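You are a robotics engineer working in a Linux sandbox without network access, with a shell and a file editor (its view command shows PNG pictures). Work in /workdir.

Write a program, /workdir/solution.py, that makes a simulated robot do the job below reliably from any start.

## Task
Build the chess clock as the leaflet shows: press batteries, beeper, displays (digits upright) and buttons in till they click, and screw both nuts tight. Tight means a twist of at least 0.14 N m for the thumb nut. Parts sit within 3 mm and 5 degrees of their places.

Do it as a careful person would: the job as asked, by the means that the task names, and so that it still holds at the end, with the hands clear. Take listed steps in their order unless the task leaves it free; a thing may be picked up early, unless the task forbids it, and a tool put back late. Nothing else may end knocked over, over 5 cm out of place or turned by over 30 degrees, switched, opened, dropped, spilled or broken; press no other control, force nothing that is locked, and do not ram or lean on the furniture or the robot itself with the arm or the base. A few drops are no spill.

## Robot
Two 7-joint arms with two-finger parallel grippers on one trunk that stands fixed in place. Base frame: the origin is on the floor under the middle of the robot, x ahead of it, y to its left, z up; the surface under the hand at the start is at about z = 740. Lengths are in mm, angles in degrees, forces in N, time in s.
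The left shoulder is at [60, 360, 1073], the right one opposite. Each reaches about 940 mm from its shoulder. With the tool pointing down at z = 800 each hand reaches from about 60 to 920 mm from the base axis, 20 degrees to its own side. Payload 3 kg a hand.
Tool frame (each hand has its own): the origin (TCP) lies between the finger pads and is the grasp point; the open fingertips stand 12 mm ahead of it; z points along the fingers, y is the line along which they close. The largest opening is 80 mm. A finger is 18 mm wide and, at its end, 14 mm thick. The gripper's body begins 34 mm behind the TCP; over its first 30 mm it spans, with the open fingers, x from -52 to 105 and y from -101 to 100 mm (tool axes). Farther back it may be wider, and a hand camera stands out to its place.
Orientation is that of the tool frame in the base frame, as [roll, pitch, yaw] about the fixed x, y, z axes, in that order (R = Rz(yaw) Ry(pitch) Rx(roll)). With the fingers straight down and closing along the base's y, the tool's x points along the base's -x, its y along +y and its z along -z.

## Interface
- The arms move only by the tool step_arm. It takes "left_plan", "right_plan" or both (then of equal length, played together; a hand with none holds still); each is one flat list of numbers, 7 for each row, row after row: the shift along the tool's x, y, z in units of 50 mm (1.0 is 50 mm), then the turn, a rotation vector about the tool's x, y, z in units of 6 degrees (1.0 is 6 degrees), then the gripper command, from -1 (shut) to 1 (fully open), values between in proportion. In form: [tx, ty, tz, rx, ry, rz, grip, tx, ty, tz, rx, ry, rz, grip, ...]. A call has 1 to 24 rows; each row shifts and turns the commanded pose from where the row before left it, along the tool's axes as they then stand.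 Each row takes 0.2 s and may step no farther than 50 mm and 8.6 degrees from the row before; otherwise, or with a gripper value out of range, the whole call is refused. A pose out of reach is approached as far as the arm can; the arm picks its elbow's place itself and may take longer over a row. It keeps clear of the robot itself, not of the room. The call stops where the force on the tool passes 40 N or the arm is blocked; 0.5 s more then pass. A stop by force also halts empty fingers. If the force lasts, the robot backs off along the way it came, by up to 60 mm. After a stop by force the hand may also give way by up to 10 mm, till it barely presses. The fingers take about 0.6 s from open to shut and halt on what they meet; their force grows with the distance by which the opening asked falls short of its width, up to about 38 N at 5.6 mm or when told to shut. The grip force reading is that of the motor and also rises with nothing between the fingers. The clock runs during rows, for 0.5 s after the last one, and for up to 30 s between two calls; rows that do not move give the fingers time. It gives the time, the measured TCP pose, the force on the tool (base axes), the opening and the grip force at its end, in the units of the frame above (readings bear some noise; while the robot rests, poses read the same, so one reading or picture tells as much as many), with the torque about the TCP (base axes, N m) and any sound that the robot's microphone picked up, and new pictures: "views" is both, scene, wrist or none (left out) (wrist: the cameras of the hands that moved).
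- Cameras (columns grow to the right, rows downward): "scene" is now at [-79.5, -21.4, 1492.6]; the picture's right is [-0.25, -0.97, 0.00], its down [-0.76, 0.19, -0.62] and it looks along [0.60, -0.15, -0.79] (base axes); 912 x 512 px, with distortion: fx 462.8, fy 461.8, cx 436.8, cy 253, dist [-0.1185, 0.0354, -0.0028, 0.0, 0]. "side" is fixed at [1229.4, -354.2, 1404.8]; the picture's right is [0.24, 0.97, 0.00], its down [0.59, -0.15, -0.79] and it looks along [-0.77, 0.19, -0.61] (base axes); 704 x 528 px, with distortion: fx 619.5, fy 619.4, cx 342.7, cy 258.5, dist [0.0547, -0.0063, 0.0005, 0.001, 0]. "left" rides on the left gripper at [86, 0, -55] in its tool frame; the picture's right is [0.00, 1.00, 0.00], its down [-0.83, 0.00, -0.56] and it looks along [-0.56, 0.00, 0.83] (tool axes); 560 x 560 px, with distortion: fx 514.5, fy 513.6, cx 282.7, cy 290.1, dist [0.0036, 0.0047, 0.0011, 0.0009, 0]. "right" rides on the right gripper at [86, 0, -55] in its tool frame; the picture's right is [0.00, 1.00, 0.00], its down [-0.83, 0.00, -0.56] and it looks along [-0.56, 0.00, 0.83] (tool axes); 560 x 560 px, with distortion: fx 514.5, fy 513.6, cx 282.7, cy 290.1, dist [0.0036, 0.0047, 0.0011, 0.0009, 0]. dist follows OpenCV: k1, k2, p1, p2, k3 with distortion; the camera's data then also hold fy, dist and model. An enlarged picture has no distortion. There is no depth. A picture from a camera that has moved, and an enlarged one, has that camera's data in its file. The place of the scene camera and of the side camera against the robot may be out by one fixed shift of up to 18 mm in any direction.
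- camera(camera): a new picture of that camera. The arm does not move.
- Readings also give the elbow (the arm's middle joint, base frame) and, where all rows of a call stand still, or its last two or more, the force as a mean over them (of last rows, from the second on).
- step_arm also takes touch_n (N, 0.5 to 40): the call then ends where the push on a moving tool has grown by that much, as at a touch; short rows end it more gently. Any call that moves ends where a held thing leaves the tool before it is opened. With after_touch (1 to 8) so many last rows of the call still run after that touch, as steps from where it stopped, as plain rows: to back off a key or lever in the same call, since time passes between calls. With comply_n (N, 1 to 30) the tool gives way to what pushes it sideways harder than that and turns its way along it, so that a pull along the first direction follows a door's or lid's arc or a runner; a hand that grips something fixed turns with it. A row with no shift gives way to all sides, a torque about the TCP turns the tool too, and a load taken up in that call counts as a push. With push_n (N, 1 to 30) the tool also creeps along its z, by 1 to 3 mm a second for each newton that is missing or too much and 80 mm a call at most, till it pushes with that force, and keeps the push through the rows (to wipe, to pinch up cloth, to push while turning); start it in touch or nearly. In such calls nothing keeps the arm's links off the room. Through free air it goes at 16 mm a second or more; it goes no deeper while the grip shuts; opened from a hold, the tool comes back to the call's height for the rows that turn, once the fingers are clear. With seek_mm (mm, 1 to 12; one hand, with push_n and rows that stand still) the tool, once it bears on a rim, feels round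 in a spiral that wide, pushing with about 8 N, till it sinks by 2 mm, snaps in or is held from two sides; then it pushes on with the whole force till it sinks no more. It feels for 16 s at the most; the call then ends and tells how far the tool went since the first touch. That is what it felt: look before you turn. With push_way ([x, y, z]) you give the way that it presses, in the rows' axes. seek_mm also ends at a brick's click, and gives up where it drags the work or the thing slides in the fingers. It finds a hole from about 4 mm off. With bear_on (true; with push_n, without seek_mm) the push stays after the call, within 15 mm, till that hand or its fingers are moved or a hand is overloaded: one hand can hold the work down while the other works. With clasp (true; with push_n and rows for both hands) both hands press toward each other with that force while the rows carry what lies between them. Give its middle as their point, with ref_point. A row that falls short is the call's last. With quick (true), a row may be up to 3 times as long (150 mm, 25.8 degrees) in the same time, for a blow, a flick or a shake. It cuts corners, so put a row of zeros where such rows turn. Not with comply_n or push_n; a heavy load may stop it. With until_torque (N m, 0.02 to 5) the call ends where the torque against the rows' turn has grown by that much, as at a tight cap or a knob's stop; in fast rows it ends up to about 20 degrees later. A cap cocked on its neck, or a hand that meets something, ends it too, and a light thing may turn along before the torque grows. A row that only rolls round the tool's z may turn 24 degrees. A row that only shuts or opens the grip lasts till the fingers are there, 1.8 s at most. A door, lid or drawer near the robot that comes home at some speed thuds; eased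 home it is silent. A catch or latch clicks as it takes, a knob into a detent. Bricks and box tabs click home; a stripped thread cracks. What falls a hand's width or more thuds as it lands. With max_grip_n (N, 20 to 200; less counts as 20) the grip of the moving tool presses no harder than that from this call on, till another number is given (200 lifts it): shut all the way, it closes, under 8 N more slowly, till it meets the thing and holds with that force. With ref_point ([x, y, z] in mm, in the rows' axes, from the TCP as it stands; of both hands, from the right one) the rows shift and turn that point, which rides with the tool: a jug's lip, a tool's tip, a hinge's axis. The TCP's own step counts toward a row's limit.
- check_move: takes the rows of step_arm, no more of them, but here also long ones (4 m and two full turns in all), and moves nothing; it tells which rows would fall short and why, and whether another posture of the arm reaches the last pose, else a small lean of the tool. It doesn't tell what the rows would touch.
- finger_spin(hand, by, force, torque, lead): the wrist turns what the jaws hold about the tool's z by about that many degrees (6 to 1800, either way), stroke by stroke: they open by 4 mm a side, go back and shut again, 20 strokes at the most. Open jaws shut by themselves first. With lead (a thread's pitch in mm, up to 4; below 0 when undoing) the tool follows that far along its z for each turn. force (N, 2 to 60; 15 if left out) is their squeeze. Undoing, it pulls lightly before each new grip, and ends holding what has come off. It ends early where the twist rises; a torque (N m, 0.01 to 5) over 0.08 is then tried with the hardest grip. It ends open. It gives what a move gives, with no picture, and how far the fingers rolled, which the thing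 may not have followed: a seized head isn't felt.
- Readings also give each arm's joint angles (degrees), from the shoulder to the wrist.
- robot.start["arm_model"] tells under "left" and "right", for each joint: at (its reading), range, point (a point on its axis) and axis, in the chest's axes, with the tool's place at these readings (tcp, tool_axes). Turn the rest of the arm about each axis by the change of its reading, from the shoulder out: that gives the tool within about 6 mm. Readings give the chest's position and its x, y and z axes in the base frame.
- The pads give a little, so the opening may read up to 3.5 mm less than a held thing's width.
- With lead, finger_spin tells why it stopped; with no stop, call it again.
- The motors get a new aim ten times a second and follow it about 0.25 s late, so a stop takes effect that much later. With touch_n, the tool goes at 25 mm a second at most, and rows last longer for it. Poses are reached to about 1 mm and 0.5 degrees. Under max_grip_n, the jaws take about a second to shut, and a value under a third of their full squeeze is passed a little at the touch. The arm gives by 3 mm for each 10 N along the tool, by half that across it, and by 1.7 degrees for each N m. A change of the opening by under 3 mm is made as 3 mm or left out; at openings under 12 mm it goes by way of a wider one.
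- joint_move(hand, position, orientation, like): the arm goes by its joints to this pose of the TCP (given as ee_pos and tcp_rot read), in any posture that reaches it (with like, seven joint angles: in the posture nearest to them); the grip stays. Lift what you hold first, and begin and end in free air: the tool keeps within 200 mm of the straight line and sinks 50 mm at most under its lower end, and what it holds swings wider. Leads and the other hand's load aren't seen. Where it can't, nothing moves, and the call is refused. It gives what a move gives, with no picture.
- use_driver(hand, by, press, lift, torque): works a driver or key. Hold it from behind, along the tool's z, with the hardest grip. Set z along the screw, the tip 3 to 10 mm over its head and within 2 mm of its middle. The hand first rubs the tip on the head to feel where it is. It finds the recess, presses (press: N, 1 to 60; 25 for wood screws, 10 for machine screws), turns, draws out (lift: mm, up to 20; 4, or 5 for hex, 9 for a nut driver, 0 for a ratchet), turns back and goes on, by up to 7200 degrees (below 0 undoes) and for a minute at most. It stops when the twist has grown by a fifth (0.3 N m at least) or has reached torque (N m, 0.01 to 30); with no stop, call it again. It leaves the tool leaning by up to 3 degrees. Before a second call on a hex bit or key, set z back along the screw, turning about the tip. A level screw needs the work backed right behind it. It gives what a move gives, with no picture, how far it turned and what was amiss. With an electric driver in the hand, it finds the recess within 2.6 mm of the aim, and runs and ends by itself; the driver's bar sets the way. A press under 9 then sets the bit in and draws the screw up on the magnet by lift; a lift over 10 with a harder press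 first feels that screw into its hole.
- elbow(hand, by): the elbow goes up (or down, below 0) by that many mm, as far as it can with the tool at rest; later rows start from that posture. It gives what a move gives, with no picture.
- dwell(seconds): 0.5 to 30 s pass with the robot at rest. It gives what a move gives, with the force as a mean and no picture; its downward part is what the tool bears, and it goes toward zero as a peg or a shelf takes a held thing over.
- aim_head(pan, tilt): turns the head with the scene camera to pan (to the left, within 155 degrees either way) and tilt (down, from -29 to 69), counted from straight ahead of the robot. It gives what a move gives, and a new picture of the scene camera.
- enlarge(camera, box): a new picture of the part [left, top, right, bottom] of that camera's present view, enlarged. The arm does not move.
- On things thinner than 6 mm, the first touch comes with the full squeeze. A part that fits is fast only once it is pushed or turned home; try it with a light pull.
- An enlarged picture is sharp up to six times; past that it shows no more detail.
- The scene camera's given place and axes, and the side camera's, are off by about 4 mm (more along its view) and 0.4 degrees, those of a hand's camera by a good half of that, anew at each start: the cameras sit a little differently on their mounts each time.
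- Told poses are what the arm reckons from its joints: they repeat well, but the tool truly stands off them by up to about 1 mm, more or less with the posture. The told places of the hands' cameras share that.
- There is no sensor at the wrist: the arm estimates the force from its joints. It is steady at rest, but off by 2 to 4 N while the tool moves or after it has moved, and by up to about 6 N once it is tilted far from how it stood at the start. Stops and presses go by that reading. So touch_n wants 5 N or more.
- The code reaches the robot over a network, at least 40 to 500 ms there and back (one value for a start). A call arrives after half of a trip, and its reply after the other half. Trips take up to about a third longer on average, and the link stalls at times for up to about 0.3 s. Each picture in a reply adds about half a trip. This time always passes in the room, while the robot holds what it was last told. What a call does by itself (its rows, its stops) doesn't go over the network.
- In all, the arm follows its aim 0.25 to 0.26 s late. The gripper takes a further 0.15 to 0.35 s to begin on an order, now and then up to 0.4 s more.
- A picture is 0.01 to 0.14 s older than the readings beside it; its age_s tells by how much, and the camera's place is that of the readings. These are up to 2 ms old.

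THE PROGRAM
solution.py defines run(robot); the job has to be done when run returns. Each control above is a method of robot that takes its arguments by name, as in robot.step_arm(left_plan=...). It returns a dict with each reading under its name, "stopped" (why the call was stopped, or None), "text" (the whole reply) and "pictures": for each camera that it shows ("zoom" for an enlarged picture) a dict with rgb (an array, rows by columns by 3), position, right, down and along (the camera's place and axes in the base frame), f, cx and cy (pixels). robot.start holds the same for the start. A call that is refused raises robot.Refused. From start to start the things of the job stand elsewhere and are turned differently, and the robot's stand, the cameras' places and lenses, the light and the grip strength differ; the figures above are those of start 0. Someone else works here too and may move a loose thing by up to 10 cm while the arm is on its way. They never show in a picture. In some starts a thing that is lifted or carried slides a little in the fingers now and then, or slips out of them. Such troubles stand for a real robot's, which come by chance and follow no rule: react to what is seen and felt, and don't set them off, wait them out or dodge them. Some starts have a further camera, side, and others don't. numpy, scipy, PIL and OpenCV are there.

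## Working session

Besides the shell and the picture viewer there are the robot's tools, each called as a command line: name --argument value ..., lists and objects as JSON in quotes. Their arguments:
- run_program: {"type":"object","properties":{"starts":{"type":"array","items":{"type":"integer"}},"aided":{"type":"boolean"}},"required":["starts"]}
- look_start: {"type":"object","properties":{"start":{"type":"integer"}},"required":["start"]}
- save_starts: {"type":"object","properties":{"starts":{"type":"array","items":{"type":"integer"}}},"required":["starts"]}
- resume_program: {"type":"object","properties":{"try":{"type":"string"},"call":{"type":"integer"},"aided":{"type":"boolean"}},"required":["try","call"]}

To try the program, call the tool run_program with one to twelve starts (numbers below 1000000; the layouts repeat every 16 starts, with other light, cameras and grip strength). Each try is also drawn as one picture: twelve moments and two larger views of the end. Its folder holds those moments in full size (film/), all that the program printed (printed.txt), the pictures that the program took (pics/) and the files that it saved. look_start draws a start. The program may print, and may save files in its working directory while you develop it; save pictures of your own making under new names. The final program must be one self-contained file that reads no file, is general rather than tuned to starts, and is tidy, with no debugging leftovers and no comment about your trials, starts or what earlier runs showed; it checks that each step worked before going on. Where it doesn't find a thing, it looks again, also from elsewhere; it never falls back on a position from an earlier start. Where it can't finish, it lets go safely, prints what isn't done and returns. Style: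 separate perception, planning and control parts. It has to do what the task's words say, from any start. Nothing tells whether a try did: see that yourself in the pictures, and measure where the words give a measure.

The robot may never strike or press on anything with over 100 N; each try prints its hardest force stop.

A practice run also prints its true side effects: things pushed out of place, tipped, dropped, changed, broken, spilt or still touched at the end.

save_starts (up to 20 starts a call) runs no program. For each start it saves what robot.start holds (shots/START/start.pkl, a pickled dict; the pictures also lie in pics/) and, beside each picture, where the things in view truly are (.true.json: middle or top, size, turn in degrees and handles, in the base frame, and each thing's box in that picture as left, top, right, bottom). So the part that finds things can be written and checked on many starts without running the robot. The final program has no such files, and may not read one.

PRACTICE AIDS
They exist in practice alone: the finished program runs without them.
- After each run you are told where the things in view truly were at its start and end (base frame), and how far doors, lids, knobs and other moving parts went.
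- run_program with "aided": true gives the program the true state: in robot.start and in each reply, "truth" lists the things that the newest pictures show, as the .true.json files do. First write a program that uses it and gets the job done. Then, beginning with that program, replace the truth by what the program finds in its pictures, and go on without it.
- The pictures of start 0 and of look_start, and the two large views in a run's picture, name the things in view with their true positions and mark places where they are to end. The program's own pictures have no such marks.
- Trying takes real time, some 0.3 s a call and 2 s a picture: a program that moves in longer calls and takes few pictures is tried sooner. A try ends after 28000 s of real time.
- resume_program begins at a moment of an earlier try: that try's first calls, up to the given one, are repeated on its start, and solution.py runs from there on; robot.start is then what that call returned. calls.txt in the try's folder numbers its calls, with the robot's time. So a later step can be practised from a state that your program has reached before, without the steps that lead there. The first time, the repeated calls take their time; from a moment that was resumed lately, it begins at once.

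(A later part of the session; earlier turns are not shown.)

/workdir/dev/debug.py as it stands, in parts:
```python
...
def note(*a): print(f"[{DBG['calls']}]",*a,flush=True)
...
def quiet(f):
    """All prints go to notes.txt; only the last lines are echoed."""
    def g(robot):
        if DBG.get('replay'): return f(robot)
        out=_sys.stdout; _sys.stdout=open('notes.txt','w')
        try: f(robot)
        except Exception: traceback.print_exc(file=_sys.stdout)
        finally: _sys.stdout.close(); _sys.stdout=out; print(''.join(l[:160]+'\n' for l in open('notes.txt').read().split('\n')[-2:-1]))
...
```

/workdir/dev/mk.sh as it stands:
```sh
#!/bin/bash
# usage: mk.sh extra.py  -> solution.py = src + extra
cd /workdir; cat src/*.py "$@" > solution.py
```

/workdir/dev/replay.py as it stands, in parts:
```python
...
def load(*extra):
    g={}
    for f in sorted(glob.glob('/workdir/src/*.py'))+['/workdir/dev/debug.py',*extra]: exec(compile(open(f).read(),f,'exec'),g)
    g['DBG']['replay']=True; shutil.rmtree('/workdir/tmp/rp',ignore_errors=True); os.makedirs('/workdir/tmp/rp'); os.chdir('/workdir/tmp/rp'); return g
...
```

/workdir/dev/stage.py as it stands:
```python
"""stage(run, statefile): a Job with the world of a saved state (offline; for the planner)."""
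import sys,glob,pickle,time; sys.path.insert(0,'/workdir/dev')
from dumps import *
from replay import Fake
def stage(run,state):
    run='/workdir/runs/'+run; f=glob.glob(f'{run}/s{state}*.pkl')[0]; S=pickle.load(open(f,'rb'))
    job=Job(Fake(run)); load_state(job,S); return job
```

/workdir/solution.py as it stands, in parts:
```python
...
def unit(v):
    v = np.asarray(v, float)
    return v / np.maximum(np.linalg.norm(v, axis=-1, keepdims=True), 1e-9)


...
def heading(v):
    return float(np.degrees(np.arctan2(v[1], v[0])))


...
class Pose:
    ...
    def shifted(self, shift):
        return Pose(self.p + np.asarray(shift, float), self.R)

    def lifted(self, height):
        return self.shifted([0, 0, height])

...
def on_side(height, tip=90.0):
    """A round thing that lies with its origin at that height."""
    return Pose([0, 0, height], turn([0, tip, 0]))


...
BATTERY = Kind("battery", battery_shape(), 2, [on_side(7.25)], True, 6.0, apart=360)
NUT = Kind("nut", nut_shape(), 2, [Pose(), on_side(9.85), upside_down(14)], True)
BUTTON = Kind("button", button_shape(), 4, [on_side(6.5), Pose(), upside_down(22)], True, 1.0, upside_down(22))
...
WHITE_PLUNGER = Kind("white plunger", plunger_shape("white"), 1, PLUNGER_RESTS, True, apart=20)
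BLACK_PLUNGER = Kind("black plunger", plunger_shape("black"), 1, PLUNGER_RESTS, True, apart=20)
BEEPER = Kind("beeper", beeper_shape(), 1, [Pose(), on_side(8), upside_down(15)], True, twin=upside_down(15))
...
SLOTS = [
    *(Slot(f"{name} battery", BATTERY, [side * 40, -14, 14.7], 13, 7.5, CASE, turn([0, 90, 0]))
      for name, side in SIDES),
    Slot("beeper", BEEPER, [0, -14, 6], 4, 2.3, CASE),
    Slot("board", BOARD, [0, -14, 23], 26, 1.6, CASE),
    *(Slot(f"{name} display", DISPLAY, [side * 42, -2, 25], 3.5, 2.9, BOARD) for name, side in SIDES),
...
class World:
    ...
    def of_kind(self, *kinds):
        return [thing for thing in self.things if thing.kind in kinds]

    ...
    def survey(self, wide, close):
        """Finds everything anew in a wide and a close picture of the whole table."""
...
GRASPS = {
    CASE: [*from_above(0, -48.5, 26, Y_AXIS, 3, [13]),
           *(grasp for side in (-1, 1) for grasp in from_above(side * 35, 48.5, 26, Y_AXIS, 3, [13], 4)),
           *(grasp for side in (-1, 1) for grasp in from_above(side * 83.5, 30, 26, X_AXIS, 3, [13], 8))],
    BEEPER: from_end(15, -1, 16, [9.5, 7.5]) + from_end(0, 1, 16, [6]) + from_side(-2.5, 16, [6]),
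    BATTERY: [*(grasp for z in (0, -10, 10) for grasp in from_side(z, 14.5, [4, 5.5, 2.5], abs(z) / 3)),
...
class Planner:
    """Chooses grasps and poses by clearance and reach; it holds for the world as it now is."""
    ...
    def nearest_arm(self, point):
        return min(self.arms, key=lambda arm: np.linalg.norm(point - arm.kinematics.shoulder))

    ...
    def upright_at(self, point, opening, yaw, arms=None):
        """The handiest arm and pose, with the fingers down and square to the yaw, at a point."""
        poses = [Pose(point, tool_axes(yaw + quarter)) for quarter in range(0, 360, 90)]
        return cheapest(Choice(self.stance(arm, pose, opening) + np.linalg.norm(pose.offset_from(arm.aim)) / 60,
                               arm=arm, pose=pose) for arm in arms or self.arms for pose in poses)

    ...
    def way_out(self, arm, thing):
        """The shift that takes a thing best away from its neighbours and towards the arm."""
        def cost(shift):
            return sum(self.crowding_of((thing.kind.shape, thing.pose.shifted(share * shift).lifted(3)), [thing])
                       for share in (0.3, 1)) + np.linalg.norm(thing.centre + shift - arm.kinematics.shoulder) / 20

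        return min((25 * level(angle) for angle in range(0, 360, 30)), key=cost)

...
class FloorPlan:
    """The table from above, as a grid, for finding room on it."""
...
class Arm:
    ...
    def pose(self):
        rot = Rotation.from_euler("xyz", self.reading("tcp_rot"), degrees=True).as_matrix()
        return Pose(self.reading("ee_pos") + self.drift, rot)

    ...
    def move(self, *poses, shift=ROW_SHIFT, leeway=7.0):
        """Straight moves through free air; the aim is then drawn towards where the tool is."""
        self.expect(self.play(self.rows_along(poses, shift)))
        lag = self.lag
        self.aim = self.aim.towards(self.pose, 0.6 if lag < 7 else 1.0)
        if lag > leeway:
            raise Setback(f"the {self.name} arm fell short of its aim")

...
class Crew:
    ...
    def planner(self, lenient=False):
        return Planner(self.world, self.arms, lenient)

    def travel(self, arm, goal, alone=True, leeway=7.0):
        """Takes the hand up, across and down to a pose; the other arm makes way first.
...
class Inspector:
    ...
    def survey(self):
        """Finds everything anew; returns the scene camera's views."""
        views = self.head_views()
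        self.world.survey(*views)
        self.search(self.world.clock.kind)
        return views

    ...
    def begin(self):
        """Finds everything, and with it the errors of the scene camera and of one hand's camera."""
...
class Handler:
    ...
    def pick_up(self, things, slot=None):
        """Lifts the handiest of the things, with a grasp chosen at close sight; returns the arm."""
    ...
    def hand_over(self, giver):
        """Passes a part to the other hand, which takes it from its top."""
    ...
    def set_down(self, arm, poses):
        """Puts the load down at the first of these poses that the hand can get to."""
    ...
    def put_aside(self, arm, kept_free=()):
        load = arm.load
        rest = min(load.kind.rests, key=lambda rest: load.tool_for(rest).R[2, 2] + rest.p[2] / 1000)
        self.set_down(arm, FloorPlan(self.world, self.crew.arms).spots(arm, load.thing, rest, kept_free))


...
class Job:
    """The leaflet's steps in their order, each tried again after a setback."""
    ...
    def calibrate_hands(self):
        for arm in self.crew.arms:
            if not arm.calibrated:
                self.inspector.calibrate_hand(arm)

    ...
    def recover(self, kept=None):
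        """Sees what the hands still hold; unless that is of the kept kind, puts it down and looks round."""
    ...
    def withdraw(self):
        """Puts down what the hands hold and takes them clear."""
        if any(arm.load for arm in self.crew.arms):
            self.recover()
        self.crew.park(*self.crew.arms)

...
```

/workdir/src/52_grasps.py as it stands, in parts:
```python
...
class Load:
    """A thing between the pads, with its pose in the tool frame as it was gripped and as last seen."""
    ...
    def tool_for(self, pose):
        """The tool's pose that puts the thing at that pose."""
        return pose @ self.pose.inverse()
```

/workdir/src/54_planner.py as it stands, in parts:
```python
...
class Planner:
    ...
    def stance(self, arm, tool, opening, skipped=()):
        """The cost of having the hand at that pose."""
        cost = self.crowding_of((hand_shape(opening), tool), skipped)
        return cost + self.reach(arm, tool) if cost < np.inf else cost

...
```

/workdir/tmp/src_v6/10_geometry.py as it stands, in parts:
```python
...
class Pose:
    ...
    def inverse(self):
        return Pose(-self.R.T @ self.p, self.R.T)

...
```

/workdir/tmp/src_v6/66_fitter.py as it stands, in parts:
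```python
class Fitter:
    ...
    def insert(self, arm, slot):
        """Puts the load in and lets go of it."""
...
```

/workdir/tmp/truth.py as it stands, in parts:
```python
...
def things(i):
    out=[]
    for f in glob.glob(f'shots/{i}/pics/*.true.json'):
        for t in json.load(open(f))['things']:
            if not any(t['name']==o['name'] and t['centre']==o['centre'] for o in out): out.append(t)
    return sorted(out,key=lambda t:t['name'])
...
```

```bash
cd /workdir; cat > tmp/t_pl.py <<'E'
FIRST=0
def _run(robot):
    job=Job(robot); W=job.world; crew=job.crew
    job.inspector.begin(); job.calibrate_hands()
    for kind,width in ((WHITE_PLUNGER,22),(BLACK_PLUNGER,12)):
      try:
        t=W.of_kind(kind)[0]; P=crew.planner(True); arm=P.nearest_arm(t.centre)
        way=unit(P.way_out(arm,t)); arm.opening=0
        over=P.upright_at(t.centre-way*32+[0,0,24],0,heading(way),[arm])
        crew.travel(arm,over.pose); arm.move(arm.aim.shifted(way*25),shift=4); arm.move(arm.aim.lifted(50)); job.inspector.survey()
        t=W.of_kind(kind)[0]; note('toppled',t.pose)
        old=GRASPS[kind]; GRASPS[kind]=[g for g in old if g.width==width and abs(g.pose.R[2,2])<0.6]
        try:
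            arm=job.handler.pick_up([t])
        finally: GRASPS[kind]=old
        job.handler.put_aside(arm)
        arm=job.handler.pick_up([t],SLOTS[-1]); arm=job.handler.hand_over(arm); job.handler.put_aside(arm)
      except Setback: job.recover()
    # blocker
    pairs=sorted(((np.linalg.norm(a.centre-b.centre),i,j) for i,a in enumerate(W.things) for j,b in enumerate(W.things) if a is not b and a.kind in (BUTTON,BEEPER,NUT) and b.kind in (BUTTON,BEEPER,NUT,BATTERY)))
    a,b=W.things[pairs[0][1]],W.things[pairs[0][2]]; at=b.centre; raw=Planner.pick
    def pick(self,thing,slot=None,arms=None):
        if not self.lenient and thing is a and b in self.world.things and np.linalg.norm(b.centre-at)<8: return None
        return raw(self,thing,slot,arms)
    Planner.pick=pick
    for i in range(3):
        try: job.handler.put_aside(job.handler.pick_up([a])); break
        except Setback: pass
    job.withdraw(); print('end')
run=quiet(_run)
E
dev/mk.sh dev/debug.py tmp/t_pl.py; python -c "import ast;ast.parse(open('solution.py').read())"
```

```text
(no output)
```

run_program --starts '[1,7,12,2]' --aided true

```text
start 1: the program ran to its end; ended at 360 s after 196 calls; force stops 0; side effects: none; picture: runs/043_start1/film.png
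truly, at the start (base frame, mm): clock case middle [532.0, -36.0, 764.0], turned -176.0 degrees; circuit board middle [637.0, 248.0, 764.0], turned -95.0 degrees; rocker bar middle [522.0, -230.0, 760.0], turned -90.0 degrees; clock cover middle [725.0, -368.0, 754.0], turned -12.0 degrees; white plunger middle [598.0, -189.0, 758.0], turned -110.0 degrees; black plunger middle [429.0, -455.0, 758.0], turned -79.0 degrees; battery middle [601.0, 67.0, 747.0], turned 17.0 degrees; battery middle [406.0, -5.0, 747.0], turned 121.0 degrees; beeper middle [574.0, 184.0, 755.0], turned -108.0 degrees; clock display middle [531.0, 265.0, 760.0], turned -55.0 degrees; clock display middle [667.0, -79.0, 747.0], turned -112.0 degrees; push button middle [532.0, -459.0, 746.0], turned -120.0 degrees; push button middle [526.0, 63.0, 746.0], turned -156.0 degrees; push button middle [485.0, -457.0, 746.0], turned 55.0 degrees; push button middle [408.0, -505.0, 746.0], turned 171.0 degrees; thumb nut middle [604.0, -484.0, 747.0], turned -163.0 degrees
truly, at the end (base frame, mm): clock case middle [532.0, -36.0, 764.0], turned -176.0 degrees; circuit board middle [637.0, 248.0, 764.0], turned -95.0 degrees; rocker bar middle [522.0, -230.0, 760.0], turned -90.0 degrees; clock cover middle [725.0, -368.0, 754.0], turned -12.0 degrees; white plunger middle [662.0, -160.0, 758.0], turned -15.0 degrees; black plunger middle [368.0, -455.0, 759.0], turned -102.0 degrees; battery middle [601.0, 67.0, 747.0], turned 17.0 degrees; battery middle [406.0, -5.0, 747.0], turned 121.0 degrees; beeper middle [574.0, 184.0, 755.0], turned -108.0 degrees; clock display middle [531.0, 265.0, 760.0], turned -55.0 degrees; clock display middle [667.0, -79.0, 747.0], turned -112.0 degrees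; push button middle [611.0, -151.0, 747.0], turned 0.0 degrees; push button middle [526.0, 63.0, 746.0], turned -156.0 degrees; push button middle [398.0, -99.0, 747.0], turned -180.0 degrees; push button middle [408.0, -505.0, 746.0], turned 171.0 degrees; thumb nut middle [604.0, -484.0, 747.0], turned -163.0 degrees
end

start 7: the program ran to its end; ended at 116 s after 47 calls; force stops 0; side effects: none; picture: runs/043_start7/film.png
truly, at the start (base frame, mm): clock case middle [725.0, 7.0, 764.0], turned -90.0 degrees; circuit board middle [738.0, 198.0, 763.0], turned -67.0 degrees; rocker bar middle [672.0, -180.0, 760.0], turned -90.0 degrees; clock cover middle [877.0, -284.0, 754.0], turned -22.0 degrees; white plunger middle [813.0, -111.0, 758.0], turned 172.0 degrees; black plunger middle [857.0, -135.0, 758.0], turned 147.0 degrees; battery middle [586.0, 404.0, 747.0], turned -18.0 degrees; battery middle [594.0, 242.0, 755.0], turned 49.0 degrees; beeper middle [630.0, -11.0, 747.0], turned -134.0 degrees; clock display middle [839.0, 238.0, 747.0], turned -75.0 degrees; clock display middle [534.0, 194.0, 747.0], turned -105.0 degrees; push button middle [825.0, -49.0, 746.0], turned 12.0 degrees; push button middle [616.0, -61.0, 746.0], turned -1.0 degrees; push button middle [574.0, 5.0, 746.0], turned -136.0 degrees; push button middle [622.0, 31.0, 746.0], turned 13.0 degrees; thumb nut middle [628.0, -312.0, 755.0], turned -54.0 degrees
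truly, at the end (base frame, mm): clock case middle [725.0, 7.0, 764.0], turned -90.0 degrees; circuit board middle [738.0, 198.0, 763.0], turned -67.0 degrees; rocker bar middle [672.0, -180.0, 760.0], turned -90.0 degrees; clock cover middle [877.0, -284.0, 754.0], turned -22.0 degrees; white plunger middle [813.0, -111.0, 758.0], turned 172.0 degrees; black plunger middle [857.0, -135.0, 758.0], turned 147.0 degrees; battery middle [586.0, 404.0, 747.0], turned -18.0 degrees; battery middle [594.0, 242.0, 755.0], turned 49.0 degrees; beeper middle [630.0, -11.0, 747.0], turned -134.0 degrees; clock display middle [839.0, 238.0, 747.0], turned -75.0 degrees; clock display middle [534.0, 194.0, 747.0], turned -105.0 degrees; push button middle [825.0, -49.0, 746.0], turned 12.0 degrees; push button middle [616.0, -61.0, 746.0], turned -1.0 degrees; push button middle [574.0, 5.0, 746.0], turned -136.0 degrees; push button middle [622.0, 31.0, 746.0], turned 13.0 degrees; thumb nut middle [628.0, -312.0, 755.0], turned -54.0 degrees
AttributeError: 'NoneType' object has no attribute 'pose'

start 12: the program ran to its end; ended at 341 s after 164 calls; force stops 0; side effects: none; picture: runs/043_start12/film.png
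truly, at the start (base frame, mm): clock case middle [656.0, 73.0, 764.0], turned 1.0 degrees; circuit board middle [759.0, 212.0, 759.0], turned -141.0 degrees; rocker bar middle [622.0, -180.0, 760.0], turned -90.0 degrees; clock cover middle [774.0, -167.0, 754.0], turned -172.0 degrees; white plunger middle [734.0, -281.0, 758.0], turned 66.0 degrees; black plunger middle [552.0, -52.0, 758.0], turned -75.0 degrees; battery middle [494.0, 320.0, 747.0], turned 157.0 degrees; battery middle [697.0, -47.0, 747.0], turned -12.0 degrees; beeper middle [515.0, 97.0, 747.0], turned -55.0 degrees; clock display middle [502.0, 183.0, 747.0], turned 122.0 degrees; clock display middle [645.0, 402.0, 747.0], turned -94.0 degrees; push button middle [814.0, 73.0, 746.0], turned 152.0 degrees; push button middle [763.0, -25.0, 746.0], turned 102.0 degrees; push button middle [532.0, -175.0, 754.0], turned -97.0 degrees; push button middle [633.0, -466.0, 746.0], turned -150.0 degrees; thumb nut middle [526.0, -434.0, 747.0], turned 122.0 degrees
truly, at the end (base frame, mm): clock case middle [656.0, 73.0, 764.0], turned 1.0 degrees; circuit board middle [759.0, 212.0, 759.0], turned -141.0 degrees; rocker bar middle [622.0, -180.0, 760.0], turned -90.0 degrees; clock cover middle [774.0, -167.0, 754.0], turned -172.0 degrees; white plunger middle [672.0, -296.0, 758.0], turned 133.0 degrees; black plunger middle [496.0, -79.0, 758.0], turned -56.0 degrees; battery middle [494.0, 320.0, 747.0], turned 157.0 degrees; battery middle [691.0, -41.0, 747.0], turned -90.0 degrees; beeper middle [515.0, 97.0, 747.0], turned -55.0 degrees; clock display middle [502.0, 183.0, 747.0], turned 122.0 degrees; clock display middle [645.0, 402.0, 747.0], turned -94.0 degrees; push button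 middle [814.0, 73.0, 746.0], turned 152.0 degrees; push button middle [640.0, -30.0, 747.0], turned -1.0 degrees; push button middle [532.0, -175.0, 754.0], turned -70.0 degrees; push button middle [633.0, -466.0, 746.0], turned -150.0 degrees; thumb nut middle [526.0, -434.0, 747.0], turned 122.0 degrees
end

start 2: the program ran to its end; ended at 176 s after 80 calls; force stops 0; side effects: none; picture: runs/043_start2/film.png
truly, at the start (base frame, mm): clock case middle [790.0, -53.0, 764.0], turned -90.0 degrees; circuit board middle [846.0, 225.0, 753.0], turned -174.0 degrees; rocker bar middle [672.0, -280.0, 760.0], turned -90.0 degrees; clock cover middle [838.0, -382.0, 754.0], turned 37.0 degrees; white plunger middle [604.0, -532.0, 758.0], turned -100.0 degrees; black plunger middle [836.0, -245.0, 758.0], turned -58.0 degrees; battery middle [677.0, 29.0, 747.0], turned -177.0 degrees; battery middle [562.0, 32.0, 747.0], turned 160.0 degrees; beeper middle [697.0, -18.0, 747.0], turned -23.0 degrees; clock display middle [583.0, -85.0, 747.0], turned 78.0 degrees; clock display middle [694.0, -152.0, 747.0], turned 40.0 degrees; push button middle [532.0, -428.0, 746.0], turned 120.0 degrees; push button middle [616.0, -161.0, 746.0], turned -18.0 degrees; push button middle [627.0, -238.0, 754.0], turned -147.0 degrees; push button middle [754.0, -220.0, 746.0], turned 133.0 degrees; thumb nut middle [645.0, -36.0, 747.0], turned 122.0 degrees
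truly, at the end (base frame, mm): clock case middle [790.0, -53.0, 764.0], turned -90.0 degrees; circuit board middle [846.0, 225.0, 753.0], turned -174.0 degrees; rocker bar middle [672.0, -280.0, 760.0], turned -90.0 degrees; clock cover middle [838.0, -382.0, 754.0], turned 37.0 degrees; white plunger middle [562.0, -487.0, 759.0], turned -169.0 degrees; black plunger middle [836.0, -245.0, 758.0], turned -58.0 degrees; battery middle [677.0, 29.0, 747.0], turned -177.0 degrees; battery middle [562.0, 32.0, 747.0], turned 160.0 degrees; beeper middle [697.0, -18.0, 747.0], turned -23.0 degrees; clock display middle [583.0, -85.0, 747.0], turned 78.0 degrees; clock display middle [694.0, -152.0, 747.0], turned 40.0 degrees; push button middle [532.0, -428.0, 746.0], turned 120.0 degrees; push button middle [616.0, -161.0, 746.0], turned -18.0 degrees; push button middle [627.0, -239.0, 754.0], turned -58.0 degrees; push button middle [754.0, -220.0, 746.0], turned 133.0 degrees; thumb nut middle [645.0, -36.0, 747.0], turned 122.0 degrees
AttributeError: 'NoneType' object has no attribute 'pose'
```

```bash
cd /workdir; for s in 1 12 2; do grep -v -E "swing|calib|survey|close" runs/043_start$s/notes.txt | cut -c1-150 | head -60; echo; done
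```

```text
[83] toppled at [ 663.6 -160.6  777. ], turned -180.0, tilted 179.9
[83]  SB the white plunger is out of reach
[116] toppled at [ 368.  -455.9  777. ], turned 176.2, tilted 180.0
[116]  SB the black plunger is out of reach
[130]  pick button right 2 [485.4, -458.0, 746.5]
[137]  measured button [484.4, -456.6, 746.9] tilt90.0 d [-0.0, -0.1, 0.6] sup [0.63, 0.91]
[137]  SB there is no room for the fingers round the button
[137]  pick button right 12 [484.4, -456.6, 746.9]
[145]  measured button [485.0, -456.9, 746.5] tilt90.0 d [0.2, -0.2, 0.1] sup [0.74, 0.85]
[145]  pick button right 1 [532.0, -458.8, 746.3]
[153]  measured button [531.6, -458.6, 747.0] tilt90.0 d [-0.1, -0.2, 0.6] sup [0.86, 0.94]
[161]  grip right button 12.1 at [-2.6, 0.0, 6.7] err [0.2, -0.6, 0.3, 0.0, -0.2, 0.0]
[165]  held button [0.2, 0.2, 0.4, 0.0, -0.4, -0.0] sup0.91 
[169]  DOWN button right at [ 610.  -140.   746.5], turned -90.0, tilted 90.0
[169]  SB there is no room for the fingers round the button
[169]  pick button right 20 [484.4, -456.6, 746.4]
[176]  measured button [485.4, -456.6, 746.0] tilt90.0 d [0.7, 0.1, -0.6] sup [0.86, 0.88]
[184]  grip right button 21.4 at [-0.3, -11.0, 8.7] err [0.3, -0.0, 0.3, 0.2, -0.1, -0.0]
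[188]  held button [0.0, 0.3, -0.3, -0.0, -0.0, 0.0] sup0.86 
[192]  DOWN button right at [ 400.  -110.   746.5], turned 90.0, tilted 90.0
end

[66] toppled at [ 673.7 -296.9  777. ], turned -179.8, tilted 180.0
[66]  SB the white plunger is out of reach
[87] toppled at [497.  -79.2 777. ], turned 175.8, tilted 180.0
[87]  SB the black plunger is out of reach
[95]  pick button right 3 [764.1, -25.1, 746.6]
[102]  measured button [763.7, -24.6, 746.5] tilt90.0 d [-0.1, 0.1, 0.1] sup [0.89, 0.77]
[102]  SB there is no room for the fingers round the button
[102]  pick button left 11 [763.7, -24.6, 746.5]
[111]  measured button [764.0, -25.4, 746.7] tilt90.0 d [0.0, 0.4, 0.4] sup [0.95, 0.93]
[111]  pick battery right 4 [697.5, -49.6, 746.9]
[121]  measured battery [697.5, -46.0, 746.5] tilt90.0 d [0.2, -0.1, 0.2] sup [0.85, 0.85]
[129]  grip right battery 49.5 at [0.8, 0.0, 6.2] err [-0.8, 0.1, 0.4, 0.2, 0.3, -0.1]
[133]  held battery [-0.1, 0.0, -0.5, -0.1, -0.0, 0.1] sup0.94 
[137]  DOWN battery right at [690.  -40.  747.2], turned 90.0, tilted 90.0
[137]  SB there is no room for the fingers round the button
[137]  pick button right 17 [763.6, -24.4, 746.9]
[144]  measured button [763.6, -25.0, 746.2] tilt90.0 d [-0.0, 0.1, -0.1] sup [0.84, 0.83]
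[152]  grip right button 12.0 at [-2.2, 0.0, 8.8] err [-0.2, 0.1, -0.5, 0.0, -0.1, 0.3]
[156]  held button [0.2, 0.1, -0.4, 0.0, -0.5, -0.0] sup0.96 
[160]  DOWN button right at [640.  -40.  746.5], turned 90.0, tilted 90.0
end

[66] toppled at [ 560.7 -487.2  777. ], turned 176.1, tilted 180.0
[66]  SB the white plunger is out of reach
Traceback (most recent call last):
  File "solution.py", line 2833, in g
    try: f(robot)
         ~^^^^^^^
  File "solution.py", line 2883, in _run
AttributeError: 'NoneType' object has no attribute 'pose'
```

```bash
cd /workdir; cat > tmp/t_pl.py <<'E'
FIRST=0
def _run(robot):
    job=Job(robot); W=job.world; crew=job.crew
    job.inspector.begin(); job.calibrate_hands()
    for kind,width in ((WHITE_PLUNGER,22),(BLACK_PLUNGER,12)):
      try:
        t=W.of_kind(kind)[0]; arm=job.handler.pick_up([t]); P=crew.planner()
        spots=FloorPlan(W,crew.arms).spots(arm,t,on_side(3,52))
        job.handler.set_down(arm,spots); job.inspector.survey()
        t=W.of_kind(kind)[0]; note('toppled',t.pose)
        old=GRASPS[kind]
        if 60<t.pose.tilt<120:
            GRASPS[kind]=[g for g in old if g.width==width and abs(g.pose.R[2,2])<0.6]
            try:
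                arm=job.handler.pick_up([t])
            finally: GRASPS[kind]=old
            job.handler.put_aside(arm)
        arm=job.handler.pick_up([t],SLOTS[-1]); arm=job.handler.hand_over(arm); job.handler.put_aside(arm)
      except Setback: job.recover()
    job.withdraw(); print('end')
run=quiet(_run)
E
dev/mk.sh dev/debug.py tmp/t_pl.py; python -c "import ast;ast.parse(open('solution.py').read())"
```

```text
(no output)
```

run_program --starts '[1,12,4]' --aided true

```text
start 1: the program ran to its end; ended at 241 s after 142 calls; force stops 0; side effects: none; picture: runs/044_start1/film.png
truly, at the start (base frame, mm): clock case middle [532.0, -36.0, 764.0], turned -176.0 degrees; circuit board middle [637.0, 248.0, 764.0], turned -95.0 degrees; rocker bar middle [522.0, -230.0, 760.0], turned -90.0 degrees; clock cover middle [725.0, -368.0, 754.0], turned -12.0 degrees; white plunger middle [598.0, -189.0, 758.0], turned -110.0 degrees; black plunger middle [429.0, -455.0, 758.0], turned -79.0 degrees; battery middle [601.0, 67.0, 747.0], turned 17.0 degrees; battery middle [406.0, -5.0, 747.0], turned 121.0 degrees; beeper middle [574.0, 184.0, 755.0], turned -108.0 degrees; clock display middle [531.0, 265.0, 760.0], turned -55.0 degrees; clock display middle [667.0, -79.0, 747.0], turned -112.0 degrees; push button middle [532.0, -459.0, 746.0], turned -120.0 degrees; push button middle [526.0, 63.0, 746.0], turned -156.0 degrees; push button middle [485.0, -457.0, 746.0], turned 55.0 degrees; push button middle [408.0, -505.0, 746.0], turned 171.0 degrees; thumb nut middle [604.0, -484.0, 747.0], turned -163.0 degrees
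truly, at the end (base frame, mm): clock case middle [532.0, -36.0, 764.0], turned -176.0 degrees; circuit board middle [637.0, 248.0, 764.0], turned -95.0 degrees; rocker bar middle [522.0, -230.0, 760.0], turned -90.0 degrees; clock cover middle [725.0, -368.0, 754.0], turned -12.0 degrees; white plunger middle [610.0, -150.0, 758.0], turned -110.0 degrees; black plunger middle [401.0, -101.0, 758.0], turned -19.0 degrees; battery middle [601.0, 67.0, 747.0], turned 17.0 degrees; battery middle [406.0, -5.0, 747.0], turned 121.0 degrees; beeper middle [574.0, 184.0, 755.0], turned -108.0 degrees; clock display middle [531.0, 265.0, 760.0], turned -55.0 degrees; clock display middle [667.0, -79.0, 747.0], turned -112.0 degrees; push button middle [532.0, -459.0, 746.0], turned -120.0 degrees; push button middle [526.0, 63.0, 746.0], turned -156.0 degrees; push button middle [485.0, -457.0, 746.0], turned 55.0 degrees; push button middle [408.0, -505.0, 746.0], turned 171.0 degrees; thumb nut middle [604.0, -484.0, 747.0], turned -163.0 degrees
end

start 12: the program ran to its end; ended at 229 s after 122 calls; force stops 0; side effects: none; picture: runs/044_start12/film.png
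truly, at the start (base frame, mm): clock case middle [656.0, 73.0, 764.0], turned 1.0 degrees; circuit board middle [759.0, 212.0, 759.0], turned -141.0 degrees; rocker bar middle [622.0, -180.0, 760.0], turned -90.0 degrees; clock cover middle [774.0, -167.0, 754.0], turned -172.0 degrees; white plunger middle [734.0, -281.0, 758.0], turned 66.0 degrees; black plunger middle [552.0, -52.0, 758.0], turned -75.0 degrees; battery middle [494.0, 320.0, 747.0], turned 157.0 degrees; battery middle [697.0, -47.0, 747.0], turned -12.0 degrees; beeper middle [515.0, 97.0, 747.0], turned -55.0 degrees; clock display middle [502.0, 183.0, 747.0], turned 122.0 degrees; clock display middle [645.0, 402.0, 747.0], turned -94.0 degrees; push button middle [814.0, 73.0, 746.0], turned 152.0 degrees; push button middle [763.0, -25.0, 746.0], turned 102.0 degrees; push button middle [532.0, -175.0, 754.0], turned -97.0 degrees; push button middle [633.0, -466.0, 746.0], turned -150.0 degrees; thumb nut middle [526.0, -434.0, 747.0], turned 122.0 degrees
truly, at the end (base frame, mm): clock case middle [656.0, 73.0, 764.0], turned 1.0 degrees; circuit board middle [759.0, 212.0, 759.0], turned -141.0 degrees; rocker bar middle [622.0, -180.0, 760.0], turned -90.0 degrees; clock cover middle [774.0, -167.0, 754.0], turned -172.0 degrees; white plunger middle [620.0, -50.0, 758.0], turned -114.0 degrees; black plunger middle [550.0, -51.0, 758.0], turned -75.0 degrees; battery middle [494.0, 320.0, 747.0], turned 157.0 degrees; battery middle [697.0, -47.0, 747.0], turned -12.0 degrees; beeper middle [515.0, 97.0, 747.0], turned -55.0 degrees; clock display middle [502.0, 183.0, 747.0], turned 122.0 degrees; clock display middle [645.0, 402.0, 747.0], turned -94.0 degrees; push button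 middle [814.0, 73.0, 746.0], turned 152.0 degrees; push button middle [763.0, -25.0, 746.0], turned 102.0 degrees; push button middle [532.0, -175.0, 754.0], turned -97.0 degrees; push button middle [633.0, -466.0, 746.0], turned -150.0 degrees; thumb nut middle [526.0, -434.0, 747.0], turned 122.0 degrees
end

start 4: the program ran to its end; ended at 280 s after 124 calls; force stops 0; side effects: none; picture: runs/044_start4/film.png
truly, at the start (base frame, mm): clock case middle [610.0, -30.0, 764.0], turned -90.0 degrees; circuit board middle [599.0, 169.0, 763.0], turned -168.0 degrees; rocker bar middle [572.0, -230.0, 760.0], turned -90.0 degrees; clock cover middle [790.0, -337.0, 754.0], turned -30.0 degrees; white plunger middle [481.0, -50.0, 758.0], turned 117.0 degrees; black plunger middle [426.0, -258.0, 758.0], turned -174.0 degrees; battery middle [499.0, 58.0, 747.0], turned -48.0 degrees; battery middle [760.0, 169.0, 747.0], turned 135.0 degrees; beeper middle [516.0, -90.0, 747.0], turned 152.0 degrees; clock display middle [433.0, 202.0, 747.0], turned 110.0 degrees; clock display middle [698.0, 4.0, 747.0], turned 77.0 degrees; push button middle [760.0, -60.0, 746.0], turned -87.0 degrees; push button middle [541.0, -288.0, 754.0], turned -166.0 degrees; push button middle [548.0, -136.0, 746.0], turned -2.0 degrees; push button middle [690.0, -477.0, 746.0], turned -175.0 degrees; thumb nut middle [449.0, -437.0, 747.0], turned 173.0 degrees
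truly, at the end (base frame, mm): clock case middle [610.0, -30.0, 764.0], turned -90.0 degrees; circuit board middle [599.0, 169.0, 763.0], turned -168.0 degrees; rocker bar middle [572.0, -230.0, 760.0], turned -90.0 degrees; clock cover middle [790.0, -337.0, 754.0], turned -30.0 degrees; white plunger middle [471.0, -40.0, 758.0], turned -63.0 degrees; black plunger middle [452.0, 20.0, 758.0], turned -145.0 degrees; battery middle [499.0, 58.0, 747.0], turned -48.0 degrees; battery middle [760.0, 169.0, 747.0], turned 135.0 degrees; beeper middle [516.0, -90.0, 747.0], turned 152.0 degrees; clock display middle [433.0, 202.0, 747.0], turned 110.0 degrees; clock display middle [698.0, 4.0, 747.0], turned 77.0 degrees; push button middle [760.0, -60.0, 746.0], turned -87.0 degrees; push button middle [541.0, -288.0, 754.0], turned -166.0 degrees; push button middle [548.0, -136.0, 746.0], turned -2.0 degrees; push button middle [690.0, -477.0, 746.0], turned -175.0 degrees; thumb nut middle [449.0, -437.0, 747.0], turned 173.0 degrees
end
```

```bash
cd /workdir; for s in 1 12 4; do grep -v -E "swing|calib|survey|close" runs/044_start$s/notes.txt | cut -c1-150 | head -60; echo; done
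```

```text
[62]  pick white plunger right 1 [599.4, -189.6, 758.5]
[71]  measured white plunger [598.1, -189.2, 758.4] tilt0.0 d [-0.1, -0.0, -0.1] sup [0.55, 0.86]
[79]  grip right white plunger 20.5 at [0.6, 0.0, 37.9] err [-0.6, -0.9, 0.1, 0.2, -0.0, -0.2]
[80]  SB there is no room to put the white plunger down
[84]  held white plunger [-0.1, 0.3, 0.1, -0.2, -0.1, -0.0] sup0.83 
[88]  DOWN white plunger right at [ 610. -150.  740.], turned -90.0, tilted 0.0
[103]  pick black plunger right 3 [429.6, -456.2, 758.5]
[110]  measured black plunger [429.2, -454.7, 758.5] tilt0.0 d [0.1, 0.1, -0.0] sup [0.92, 0.51]
[118]  grip right black plunger 20.5 at [-0.6, -0.0, 38.1] err [0.4, 0.1, -0.1, -0.0, 0.3, 0.1]
[119]  SB there is no room to put the black plunger down
[123]  held black plunger [0.3, 0.1, -0.1, 0.0, -0.0, 0.0] sup0.74 
[127]  DOWN black plunger right at [ 400. -100.  740.], turned -90.0, tilted 0.0
end

[53]  pick white plunger right 1 [735.5, -282.0, 758.5]
[60]  measured white plunger [734.5, -281.0, 759.5] tilt0.0 d [0.0, -0.5, 1.0] sup [0.86, 0.63]
[68]  grip right white plunger 20.7 at [0.2, 0.0, 37.8] err [-0.1, 0.2, 0.2, -0.1, -0.0, 0.1]
[69]  SB there is no room to put the white plunger down
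[74]  held white plunger [-0.4, -0.1, 0.5, 0.1, -0.0, -0.0] sup0.86 
[78]  DOWN white plunger right at [620. -50. 740.], turned 90.0, tilted 0.0
[89]  pick black plunger left 1 [553.1, -52.3, 758.5]
[96]  measured black plunger [552.5, -52.3, 758.5] tilt0.0 d [0.1, -0.2, 0.0] sup [0.58, 0.96]
[104]  grip left black plunger 20.7 at [0.2, 0.0, 38.0] err [-0.2, -0.1, 0.0, -0.0, 0.1, -0.0]
[105]  SB there is no room to put the black plunger down
[109]  held black plunger [0.3, -0.1, 0.1, 0.0, 0.0, 0.0] sup0.84 
[113]  DOWN black plunger left at [550. -50. 740.], turned 90.0, tilted 0.0
end

[56]  pick white plunger left 1 [479.4, -50.1, 758.5]
[63]  measured white plunger [480.0, -50.4, 758.9] tilt0.0 d [-0.0, 0.1, 0.2] sup [0.7, 0.81]
[71]  grip left white plunger 20.4 at [0.5, 0.0, 37.8] err [-0.3, -0.3, 0.2, -0.2, -0.3, 0.1]
[72]  SB there is no room to put the white plunger down
[77]  held white plunger [0.1, 0.2, -0.0, 0.0, 0.0, -0.0] sup0.75 
[81]  DOWN white plunger left at [470. -40. 740.], turned -90.0, tilted 0.0
[91]  pick black plunger right 3 [425.1, -257.6, 758.5]
[98]  measured black plunger [425.4, -257.9, 759.3] tilt0.0 d [-0.2, -0.2, 0.8] sup [0.81, 0.78]
[106]  grip right black plunger 20.7 at [0.1, -0.0, 37.6] err [-0.2, 0.3, 0.4, -0.1, 0.1, -0.1]
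[107]  SB there is no room to put the black plunger down
[111]  held black plunger [-0.4, -0.1, 0.4, 0.0, -0.0, 0.0] sup0.74 
[115]  DOWN black plunger right at [450.  20. 740.], turned -90.0, tilted 0.0
end
```

```bash
cd /workdir; cat > tmp/t.py <<'E'
import sys; sys.path.insert(0,'/workdir/dev')
from stage import *
s=glob.glob('/workdir/runs/042_start60/s*_begun.pkl')[0].split('/s')[-1][:4]
job=stage('042_start60',s); W=job.world; t=W.of_kind(WHITE_PLUNGER)[0]; P=job.crew.planner(); pk=P.pick(t); arm=pk.arm; load=Load(t,pk.grasp.pose.inverse(),22); W.things.remove(t)
for tip in (52,-52,60,-60):
    sp=FloorPlan(W,job.crew.arms).spots(arm,t,on_side(3,tip)); print(tip,len(sp),sorted(round(min(P.stance(arm,load.tool_for(p).lifted(3),28),999)) for p in sp[:100])[:5])
E
python tmp/t.py
```

```text
52 400 [999, 999, 999, 999, 999]
-52 400 [2, 2, 2, 2, 2]
60 400 [999, 999, 999, 999, 999]
-60 400 [3, 3, 3, 3, 3]
```

```bash
cd /workdir; sed -i 's/on_side(3,52)/on_side(3.5,-62)/' tmp/t_pl.py; dev/mk.sh dev/debug.py tmp/t_pl.py
```

```text
(no output)
```

run_program --starts '[1,12]' --aided true

```text
start 1: the program ran to its end; ended at 247 s after 144 calls; force stops 0; side effects: none; picture: runs/045_start1/film.png
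truly, at the start (base frame, mm): clock case middle [532.0, -36.0, 764.0], turned -176.0 degrees; circuit board middle [637.0, 248.0, 764.0], turned -95.0 degrees; rocker bar middle [522.0, -230.0, 760.0], turned -90.0 degrees; clock cover middle [725.0, -368.0, 754.0], turned -12.0 degrees; white plunger middle [598.0, -189.0, 758.0], turned -110.0 degrees; black plunger middle [429.0, -455.0, 758.0], turned -79.0 degrees; battery middle [601.0, 67.0, 747.0], turned 17.0 degrees; battery middle [406.0, -5.0, 747.0], turned 121.0 degrees; beeper middle [574.0, 184.0, 755.0], turned -108.0 degrees; clock display middle [531.0, 265.0, 760.0], turned -55.0 degrees; clock display middle [667.0, -79.0, 747.0], turned -112.0 degrees; push button middle [532.0, -459.0, 746.0], turned -120.0 degrees; push button middle [526.0, 63.0, 746.0], turned -156.0 degrees; push button middle [485.0, -457.0, 746.0], turned 55.0 degrees; push button middle [408.0, -505.0, 746.0], turned 171.0 degrees; thumb nut middle [604.0, -484.0, 747.0], turned -163.0 degrees
truly, at the end (base frame, mm): clock case middle [532.0, -36.0, 764.0], turned -176.0 degrees; circuit board middle [637.0, 248.0, 764.0], turned -95.0 degrees; rocker bar middle [522.0, -230.0, 760.0], turned -90.0 degrees; clock cover middle [725.0, -368.0, 754.0], turned -12.0 degrees; white plunger middle [612.0, -150.0, 758.0], turned -109.0 degrees; black plunger middle [400.0, -100.0, 758.0], turned 161.0 degrees; battery middle [601.0, 67.0, 747.0], turned 17.0 degrees; battery middle [406.0, -5.0, 747.0], turned 121.0 degrees; beeper middle [574.0, 184.0, 755.0], turned -108.0 degrees; clock display middle [531.0, 265.0, 760.0], turned -55.0 degrees; clock display middle [667.0, -79.0, 747.0], turned -112.0 degrees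; push button middle [532.0, -459.0, 746.0], turned -120.0 degrees; push button middle [526.0, 63.0, 746.0], turned -156.0 degrees; push button middle [485.0, -457.0, 746.0], turned 55.0 degrees; push button middle [408.0, -505.0, 746.0], turned 171.0 degrees; thumb nut middle [604.0, -484.0, 747.0], turned -163.0 degrees
end

start 12: the program ran to its end; ended at 232 s after 125 calls; force stops 0; side effects: none; picture: runs/045_start12/film.png
truly, at the start (base frame, mm): clock case middle [656.0, 73.0, 764.0], turned 1.0 degrees; circuit board middle [759.0, 212.0, 759.0], turned -141.0 degrees; rocker bar middle [622.0, -180.0, 760.0], turned -90.0 degrees; clock cover middle [774.0, -167.0, 754.0], turned -172.0 degrees; white plunger middle [734.0, -281.0, 758.0], turned 66.0 degrees; black plunger middle [552.0, -52.0, 758.0], turned -75.0 degrees; battery middle [494.0, 320.0, 747.0], turned 157.0 degrees; battery middle [697.0, -47.0, 747.0], turned -12.0 degrees; beeper middle [515.0, 97.0, 747.0], turned -55.0 degrees; clock display middle [502.0, 183.0, 747.0], turned 122.0 degrees; clock display middle [645.0, 402.0, 747.0], turned -94.0 degrees; push button middle [814.0, 73.0, 746.0], turned 152.0 degrees; push button middle [763.0, -25.0, 746.0], turned 102.0 degrees; push button middle [532.0, -175.0, 754.0], turned -97.0 degrees; push button middle [633.0, -466.0, 746.0], turned -150.0 degrees; thumb nut middle [526.0, -434.0, 747.0], turned 122.0 degrees
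truly, at the end (base frame, mm): clock case middle [656.0, 73.0, 764.0], turned 1.0 degrees; circuit board middle [759.0, 212.0, 759.0], turned -141.0 degrees; rocker bar middle [622.0, -180.0, 760.0], turned -90.0 degrees; clock cover middle [774.0, -167.0, 754.0], turned -172.0 degrees; white plunger middle [619.0, -51.0, 758.0], turned -114.0 degrees; black plunger middle [550.0, -51.0, 758.0], turned 105.0 degrees; battery middle [494.0, 320.0, 747.0], turned 157.0 degrees; battery middle [697.0, -47.0, 747.0], turned -12.0 degrees; beeper middle [515.0, 97.0, 747.0], turned -55.0 degrees; clock display middle [502.0, 183.0, 747.0], turned 122.0 degrees; clock display middle [645.0, 402.0, 747.0], turned -94.0 degrees; push button middle [814.0, 73.0, 746.0], turned 152.0 degrees; push button middle [763.0, -25.0, 746.0], turned 102.0 degrees; push button middle [532.0, -175.0, 754.0], turned -97.0 degrees; push button middle [633.0, -466.0, 746.0], turned -150.0 degrees; thumb nut middle [526.0, -434.0, 747.0], turned 122.0 degrees
end
```

```bash
cd /workdir; for s in 1 12; do grep -v -E "swing|calib|survey|close" runs/045_start$s/notes.txt | cut -c1-130 | head -60; echo; done
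```

```text
[62]  pick white plunger right 1 [599.3, -189.7, 758.5]
[71]  measured white plunger [598.0, -189.0, 758.2] tilt0.0 d [-0.3, 0.1, -0.3] sup [0.75, 0.84]
[79]  grip right white plunger 20.5 at [0.4, 0.0, 38.2] err [-0.3, 0.1, -0.2, -0.2, -0.0, -0.0]
[80]  SB there is no room to put the white plunger down
[84]  held white plunger [0.4, 0.0, -0.1, 0.0, -0.1, 0.0] sup0.82 
[88]  DOWN white plunger right at [ 610. -150.  740.], turned -90.0, tilted 0.0
[103]  pick black plunger right 3 [429.4, -456.3, 758.5]
[110]  measured black plunger [429.1, -454.6, 758.6] tilt0.0 d [0.1, 0.4, 0.1] sup [0.91, 0.45]
[118]  grip right black plunger 20.5 at [-0.1, -0.0, 38.2] err [-0.1, 0.0, -0.2, -0.2, 0.2, 0.1]
[119]  SB there is no room to put the black plunger down
[123]  held black plunger [0.1, 0.0, 0.2, 0.1, 0.0, 0.0] sup0.76 
[127]  DOWN black plunger right at [ 400. -100.  740.], turned 90.0, tilted 0.0
end

[53]  pick white plunger right 1 [735.8, -281.7, 758.5]
[60]  measured white plunger [734.1, -280.8, 758.8] tilt0.0 d [0.1, -0.2, 0.3] sup [0.54, 0.89]
[68]  grip right white plunger 20.7 at [0.7, 0.0, 38.4] err [-0.5, 0.2, -0.4, 0.2, -0.4, 0.2]
[69]  SB there is no room to put the white plunger down
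[74]  held white plunger [-0.4, 0.2, -0.0, -0.1, -0.1, 0.0] sup0.85 
[78]  DOWN white plunger right at [620. -50. 740.], turned 90.0, tilted 0.0
[89]  pick black plunger left 1 [553.3, -52.1, 758.5]
[96]  measured black plunger [552.4, -52.4, 758.8] tilt0.0 d [-0.1, -0.3, 0.4] sup [0.39, 0.96]
[104]  grip left black plunger 20.7 at [0.4, 0.0, 38.7] err [-0.4, 0.0, -0.7, -0.4, 0.0, 0.3]
[105]  SB there is no room to put the black plunger down
[110]  held black plunger [-0.2, -0.1, -0.2, -0.0, 0.1, 0.0] sup0.74 
[114]  DOWN black plunger left at [550. -50. 740.], turned -90.0, tilted 0.0
end
```

```bash
cd /workdir; grep -n "spots=" runs/045_start1/solution.py; cat > tmp/t.py <<'E'
import sys; sys.path.insert(0,'/workdir/dev')
from stage import *
s=glob.glob('/workdir/runs/042_start60/s*_begun.pkl')[0].split('/s')[-1][:4]
job=stage('042_start60',s); W=job.world; t=W.of_kind(WHITE_PLUNGER)[0]; P=job.crew.planner(); pk=P.pick(t); arm=pk.arm; load=Load(t,pk.grasp.pose.inverse(),22); W.things.remove(t)
for tip in (-52,-62):
    sp=FloorPlan(W,job.crew.arms).spots(arm,t,on_side(3.5,tip)); print(tip,len(sp),sorted(round(min(P.stance(arm,load.tool_for(p).lifted(3),28),999)) for p in sp[:100])[:5], load.tool_for(sp[0]).R.round(2), sp[0].R.round(2))
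E
python tmp/t.py
```

```text
2881:        spots=FloorPlan(W,crew.arms).spots(arm,t,on_side(3.5,-62))
-52 400 [2, 2, 2, 2, 2] [[-0.   -1.   -0.  ]
 [-0.62  0.   -0.79]
 [ 0.79 -0.   -0.62]] [[-0.    1.    0.  ]
 [-0.62 -0.    0.79]
 [ 0.79  0.    0.62]]
-62 400 [999, 999, 999, 999, 999] [[-0.   -1.   -0.  ]
 [-0.47  0.   -0.88]
 [ 0.88 -0.   -0.47]] [[-0.    1.    0.  ]
 [-0.47 -0.    0.88]
 [ 0.88  0.    0.47]]
```

```bash
cd /workdir; sed -i 's/on_side(3.5,-62)/on_side(3.5,-54)/' tmp/t_pl.py; dev/mk.sh dev/debug.py tmp/t_pl.py
```

```text
(no output)
```

run_program --starts '[1,12]' --aided true

```text
start 1: the program ran to its end; ended at 501 s after 288 calls; force stops 0; side effects: none; picture: runs/046_start1/film.png
truly, at the start (base frame, mm): clock case middle [532.0, -36.0, 764.0], turned -176.0 degrees; circuit board middle [637.0, 248.0, 764.0], turned -95.0 degrees; rocker bar middle [522.0, -230.0, 760.0], turned -90.0 degrees; clock cover middle [725.0, -368.0, 754.0], turned -12.0 degrees; white plunger middle [598.0, -189.0, 758.0], turned -110.0 degrees; black plunger middle [429.0, -455.0, 758.0], turned -79.0 degrees; battery middle [601.0, 67.0, 747.0], turned 17.0 degrees; battery middle [406.0, -5.0, 747.0], turned 121.0 degrees; beeper middle [574.0, 184.0, 755.0], turned -108.0 degrees; clock display middle [531.0, 265.0, 760.0], turned -55.0 degrees; clock display middle [667.0, -79.0, 747.0], turned -112.0 degrees; push button middle [532.0, -459.0, 746.0], turned -120.0 degrees; push button middle [526.0, 63.0, 746.0], turned -156.0 degrees; push button middle [485.0, -457.0, 746.0], turned 55.0 degrees; push button middle [408.0, -505.0, 746.0], turned 171.0 degrees; thumb nut middle [604.0, -484.0, 747.0], turned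 -163.0 degrees
truly, at the end (base frame, mm): clock case middle [532.0, -36.0, 764.0], turned -176.0 degrees; circuit board middle [637.0, 248.0, 764.0], turned -95.0 degrees; rocker bar middle [522.0, -230.0, 760.0], turned -90.0 degrees; clock cover middle [725.0, -368.0, 754.0], turned -12.0 degrees; white plunger middle [610.0, -150.0, 758.0], turned 34.0 degrees; black plunger middle [401.0, -102.0, 758.0], turned 180.0 degrees; battery middle [601.0, 67.0, 747.0], turned 17.0 degrees; battery middle [406.0, -5.0, 747.0], turned 121.0 degrees; beeper middle [574.0, 184.0, 755.0], turned -108.0 degrees; clock display middle [531.0, 265.0, 760.0], turned -55.0 degrees; clock display middle [667.0, -79.0, 747.0], turned -112.0 degrees; push button middle [532.0, -459.0, 746.0], turned -120.0 degrees; push button middle [526.0, 63.0, 746.0], turned -156.0 degrees; push button middle [485.0, -457.0, 746.0], turned 55.0 degrees; push button middle [408.0, -505.0, 746.0], turned 171.0 degrees; thumb nut middle [604.0, -484.0, 747.0], turned -163.0 degrees
end

start 12: the program ran to its end; ended at 484 s after 270 calls; force stops 0; side effects: none; picture: runs/046_start12/film.png
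truly, at the start (base frame, mm): clock case middle [656.0, 73.0, 764.0], turned 1.0 degrees; circuit board middle [759.0, 212.0, 759.0], turned -141.0 degrees; rocker bar middle [622.0, -180.0, 760.0], turned -90.0 degrees; clock cover middle [774.0, -167.0, 754.0], turned -172.0 degrees; white plunger middle [734.0, -281.0, 758.0], turned 66.0 degrees; black plunger middle [552.0, -52.0, 758.0], turned -75.0 degrees; battery middle [494.0, 320.0, 747.0], turned 157.0 degrees; battery middle [697.0, -47.0, 747.0], turned -12.0 degrees; beeper middle [515.0, 97.0, 747.0], turned -55.0 degrees; clock display middle [502.0, 183.0, 747.0], turned 122.0 degrees; clock display middle [645.0, 402.0, 747.0], turned -94.0 degrees; push button middle [814.0, 73.0, 746.0], turned 152.0 degrees; push button middle [763.0, -25.0, 746.0], turned 102.0 degrees; push button middle [532.0, -175.0, 754.0], turned -97.0 degrees; push button middle [633.0, -466.0, 746.0], turned -150.0 degrees; thumb nut middle [526.0, -434.0, 747.0], turned 122.0 degrees
truly, at the end (base frame, mm): clock case middle [656.0, 73.0, 764.0], turned 1.0 degrees; circuit board middle [759.0, 212.0, 759.0], turned -141.0 degrees; rocker bar middle [622.0, -180.0, 760.0], turned -90.0 degrees; clock cover middle [774.0, -167.0, 754.0], turned -172.0 degrees; white plunger middle [620.0, -50.0, 758.0], turned -124.0 degrees; black plunger middle [540.0, -29.0, 758.0], turned -24.0 degrees; battery middle [494.0, 320.0, 747.0], turned 157.0 degrees; battery middle [697.0, -47.0, 747.0], turned -12.0 degrees; beeper middle [515.0, 97.0, 747.0], turned -55.0 degrees; clock display middle [502.0, 183.0, 747.0], turned 122.0 degrees; clock display middle [645.0, 402.0, 747.0], turned -94.0 degrees; push button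 middle [814.0, 73.0, 746.0], turned 152.0 degrees; push button middle [763.0, -25.0, 746.0], turned 102.0 degrees; push button middle [532.0, -175.0, 754.0], turned -97.0 degrees; push button middle [633.0, -466.0, 746.0], turned -150.0 degrees; thumb nut middle [526.0, -434.0, 747.0], turned 122.0 degrees
end
```

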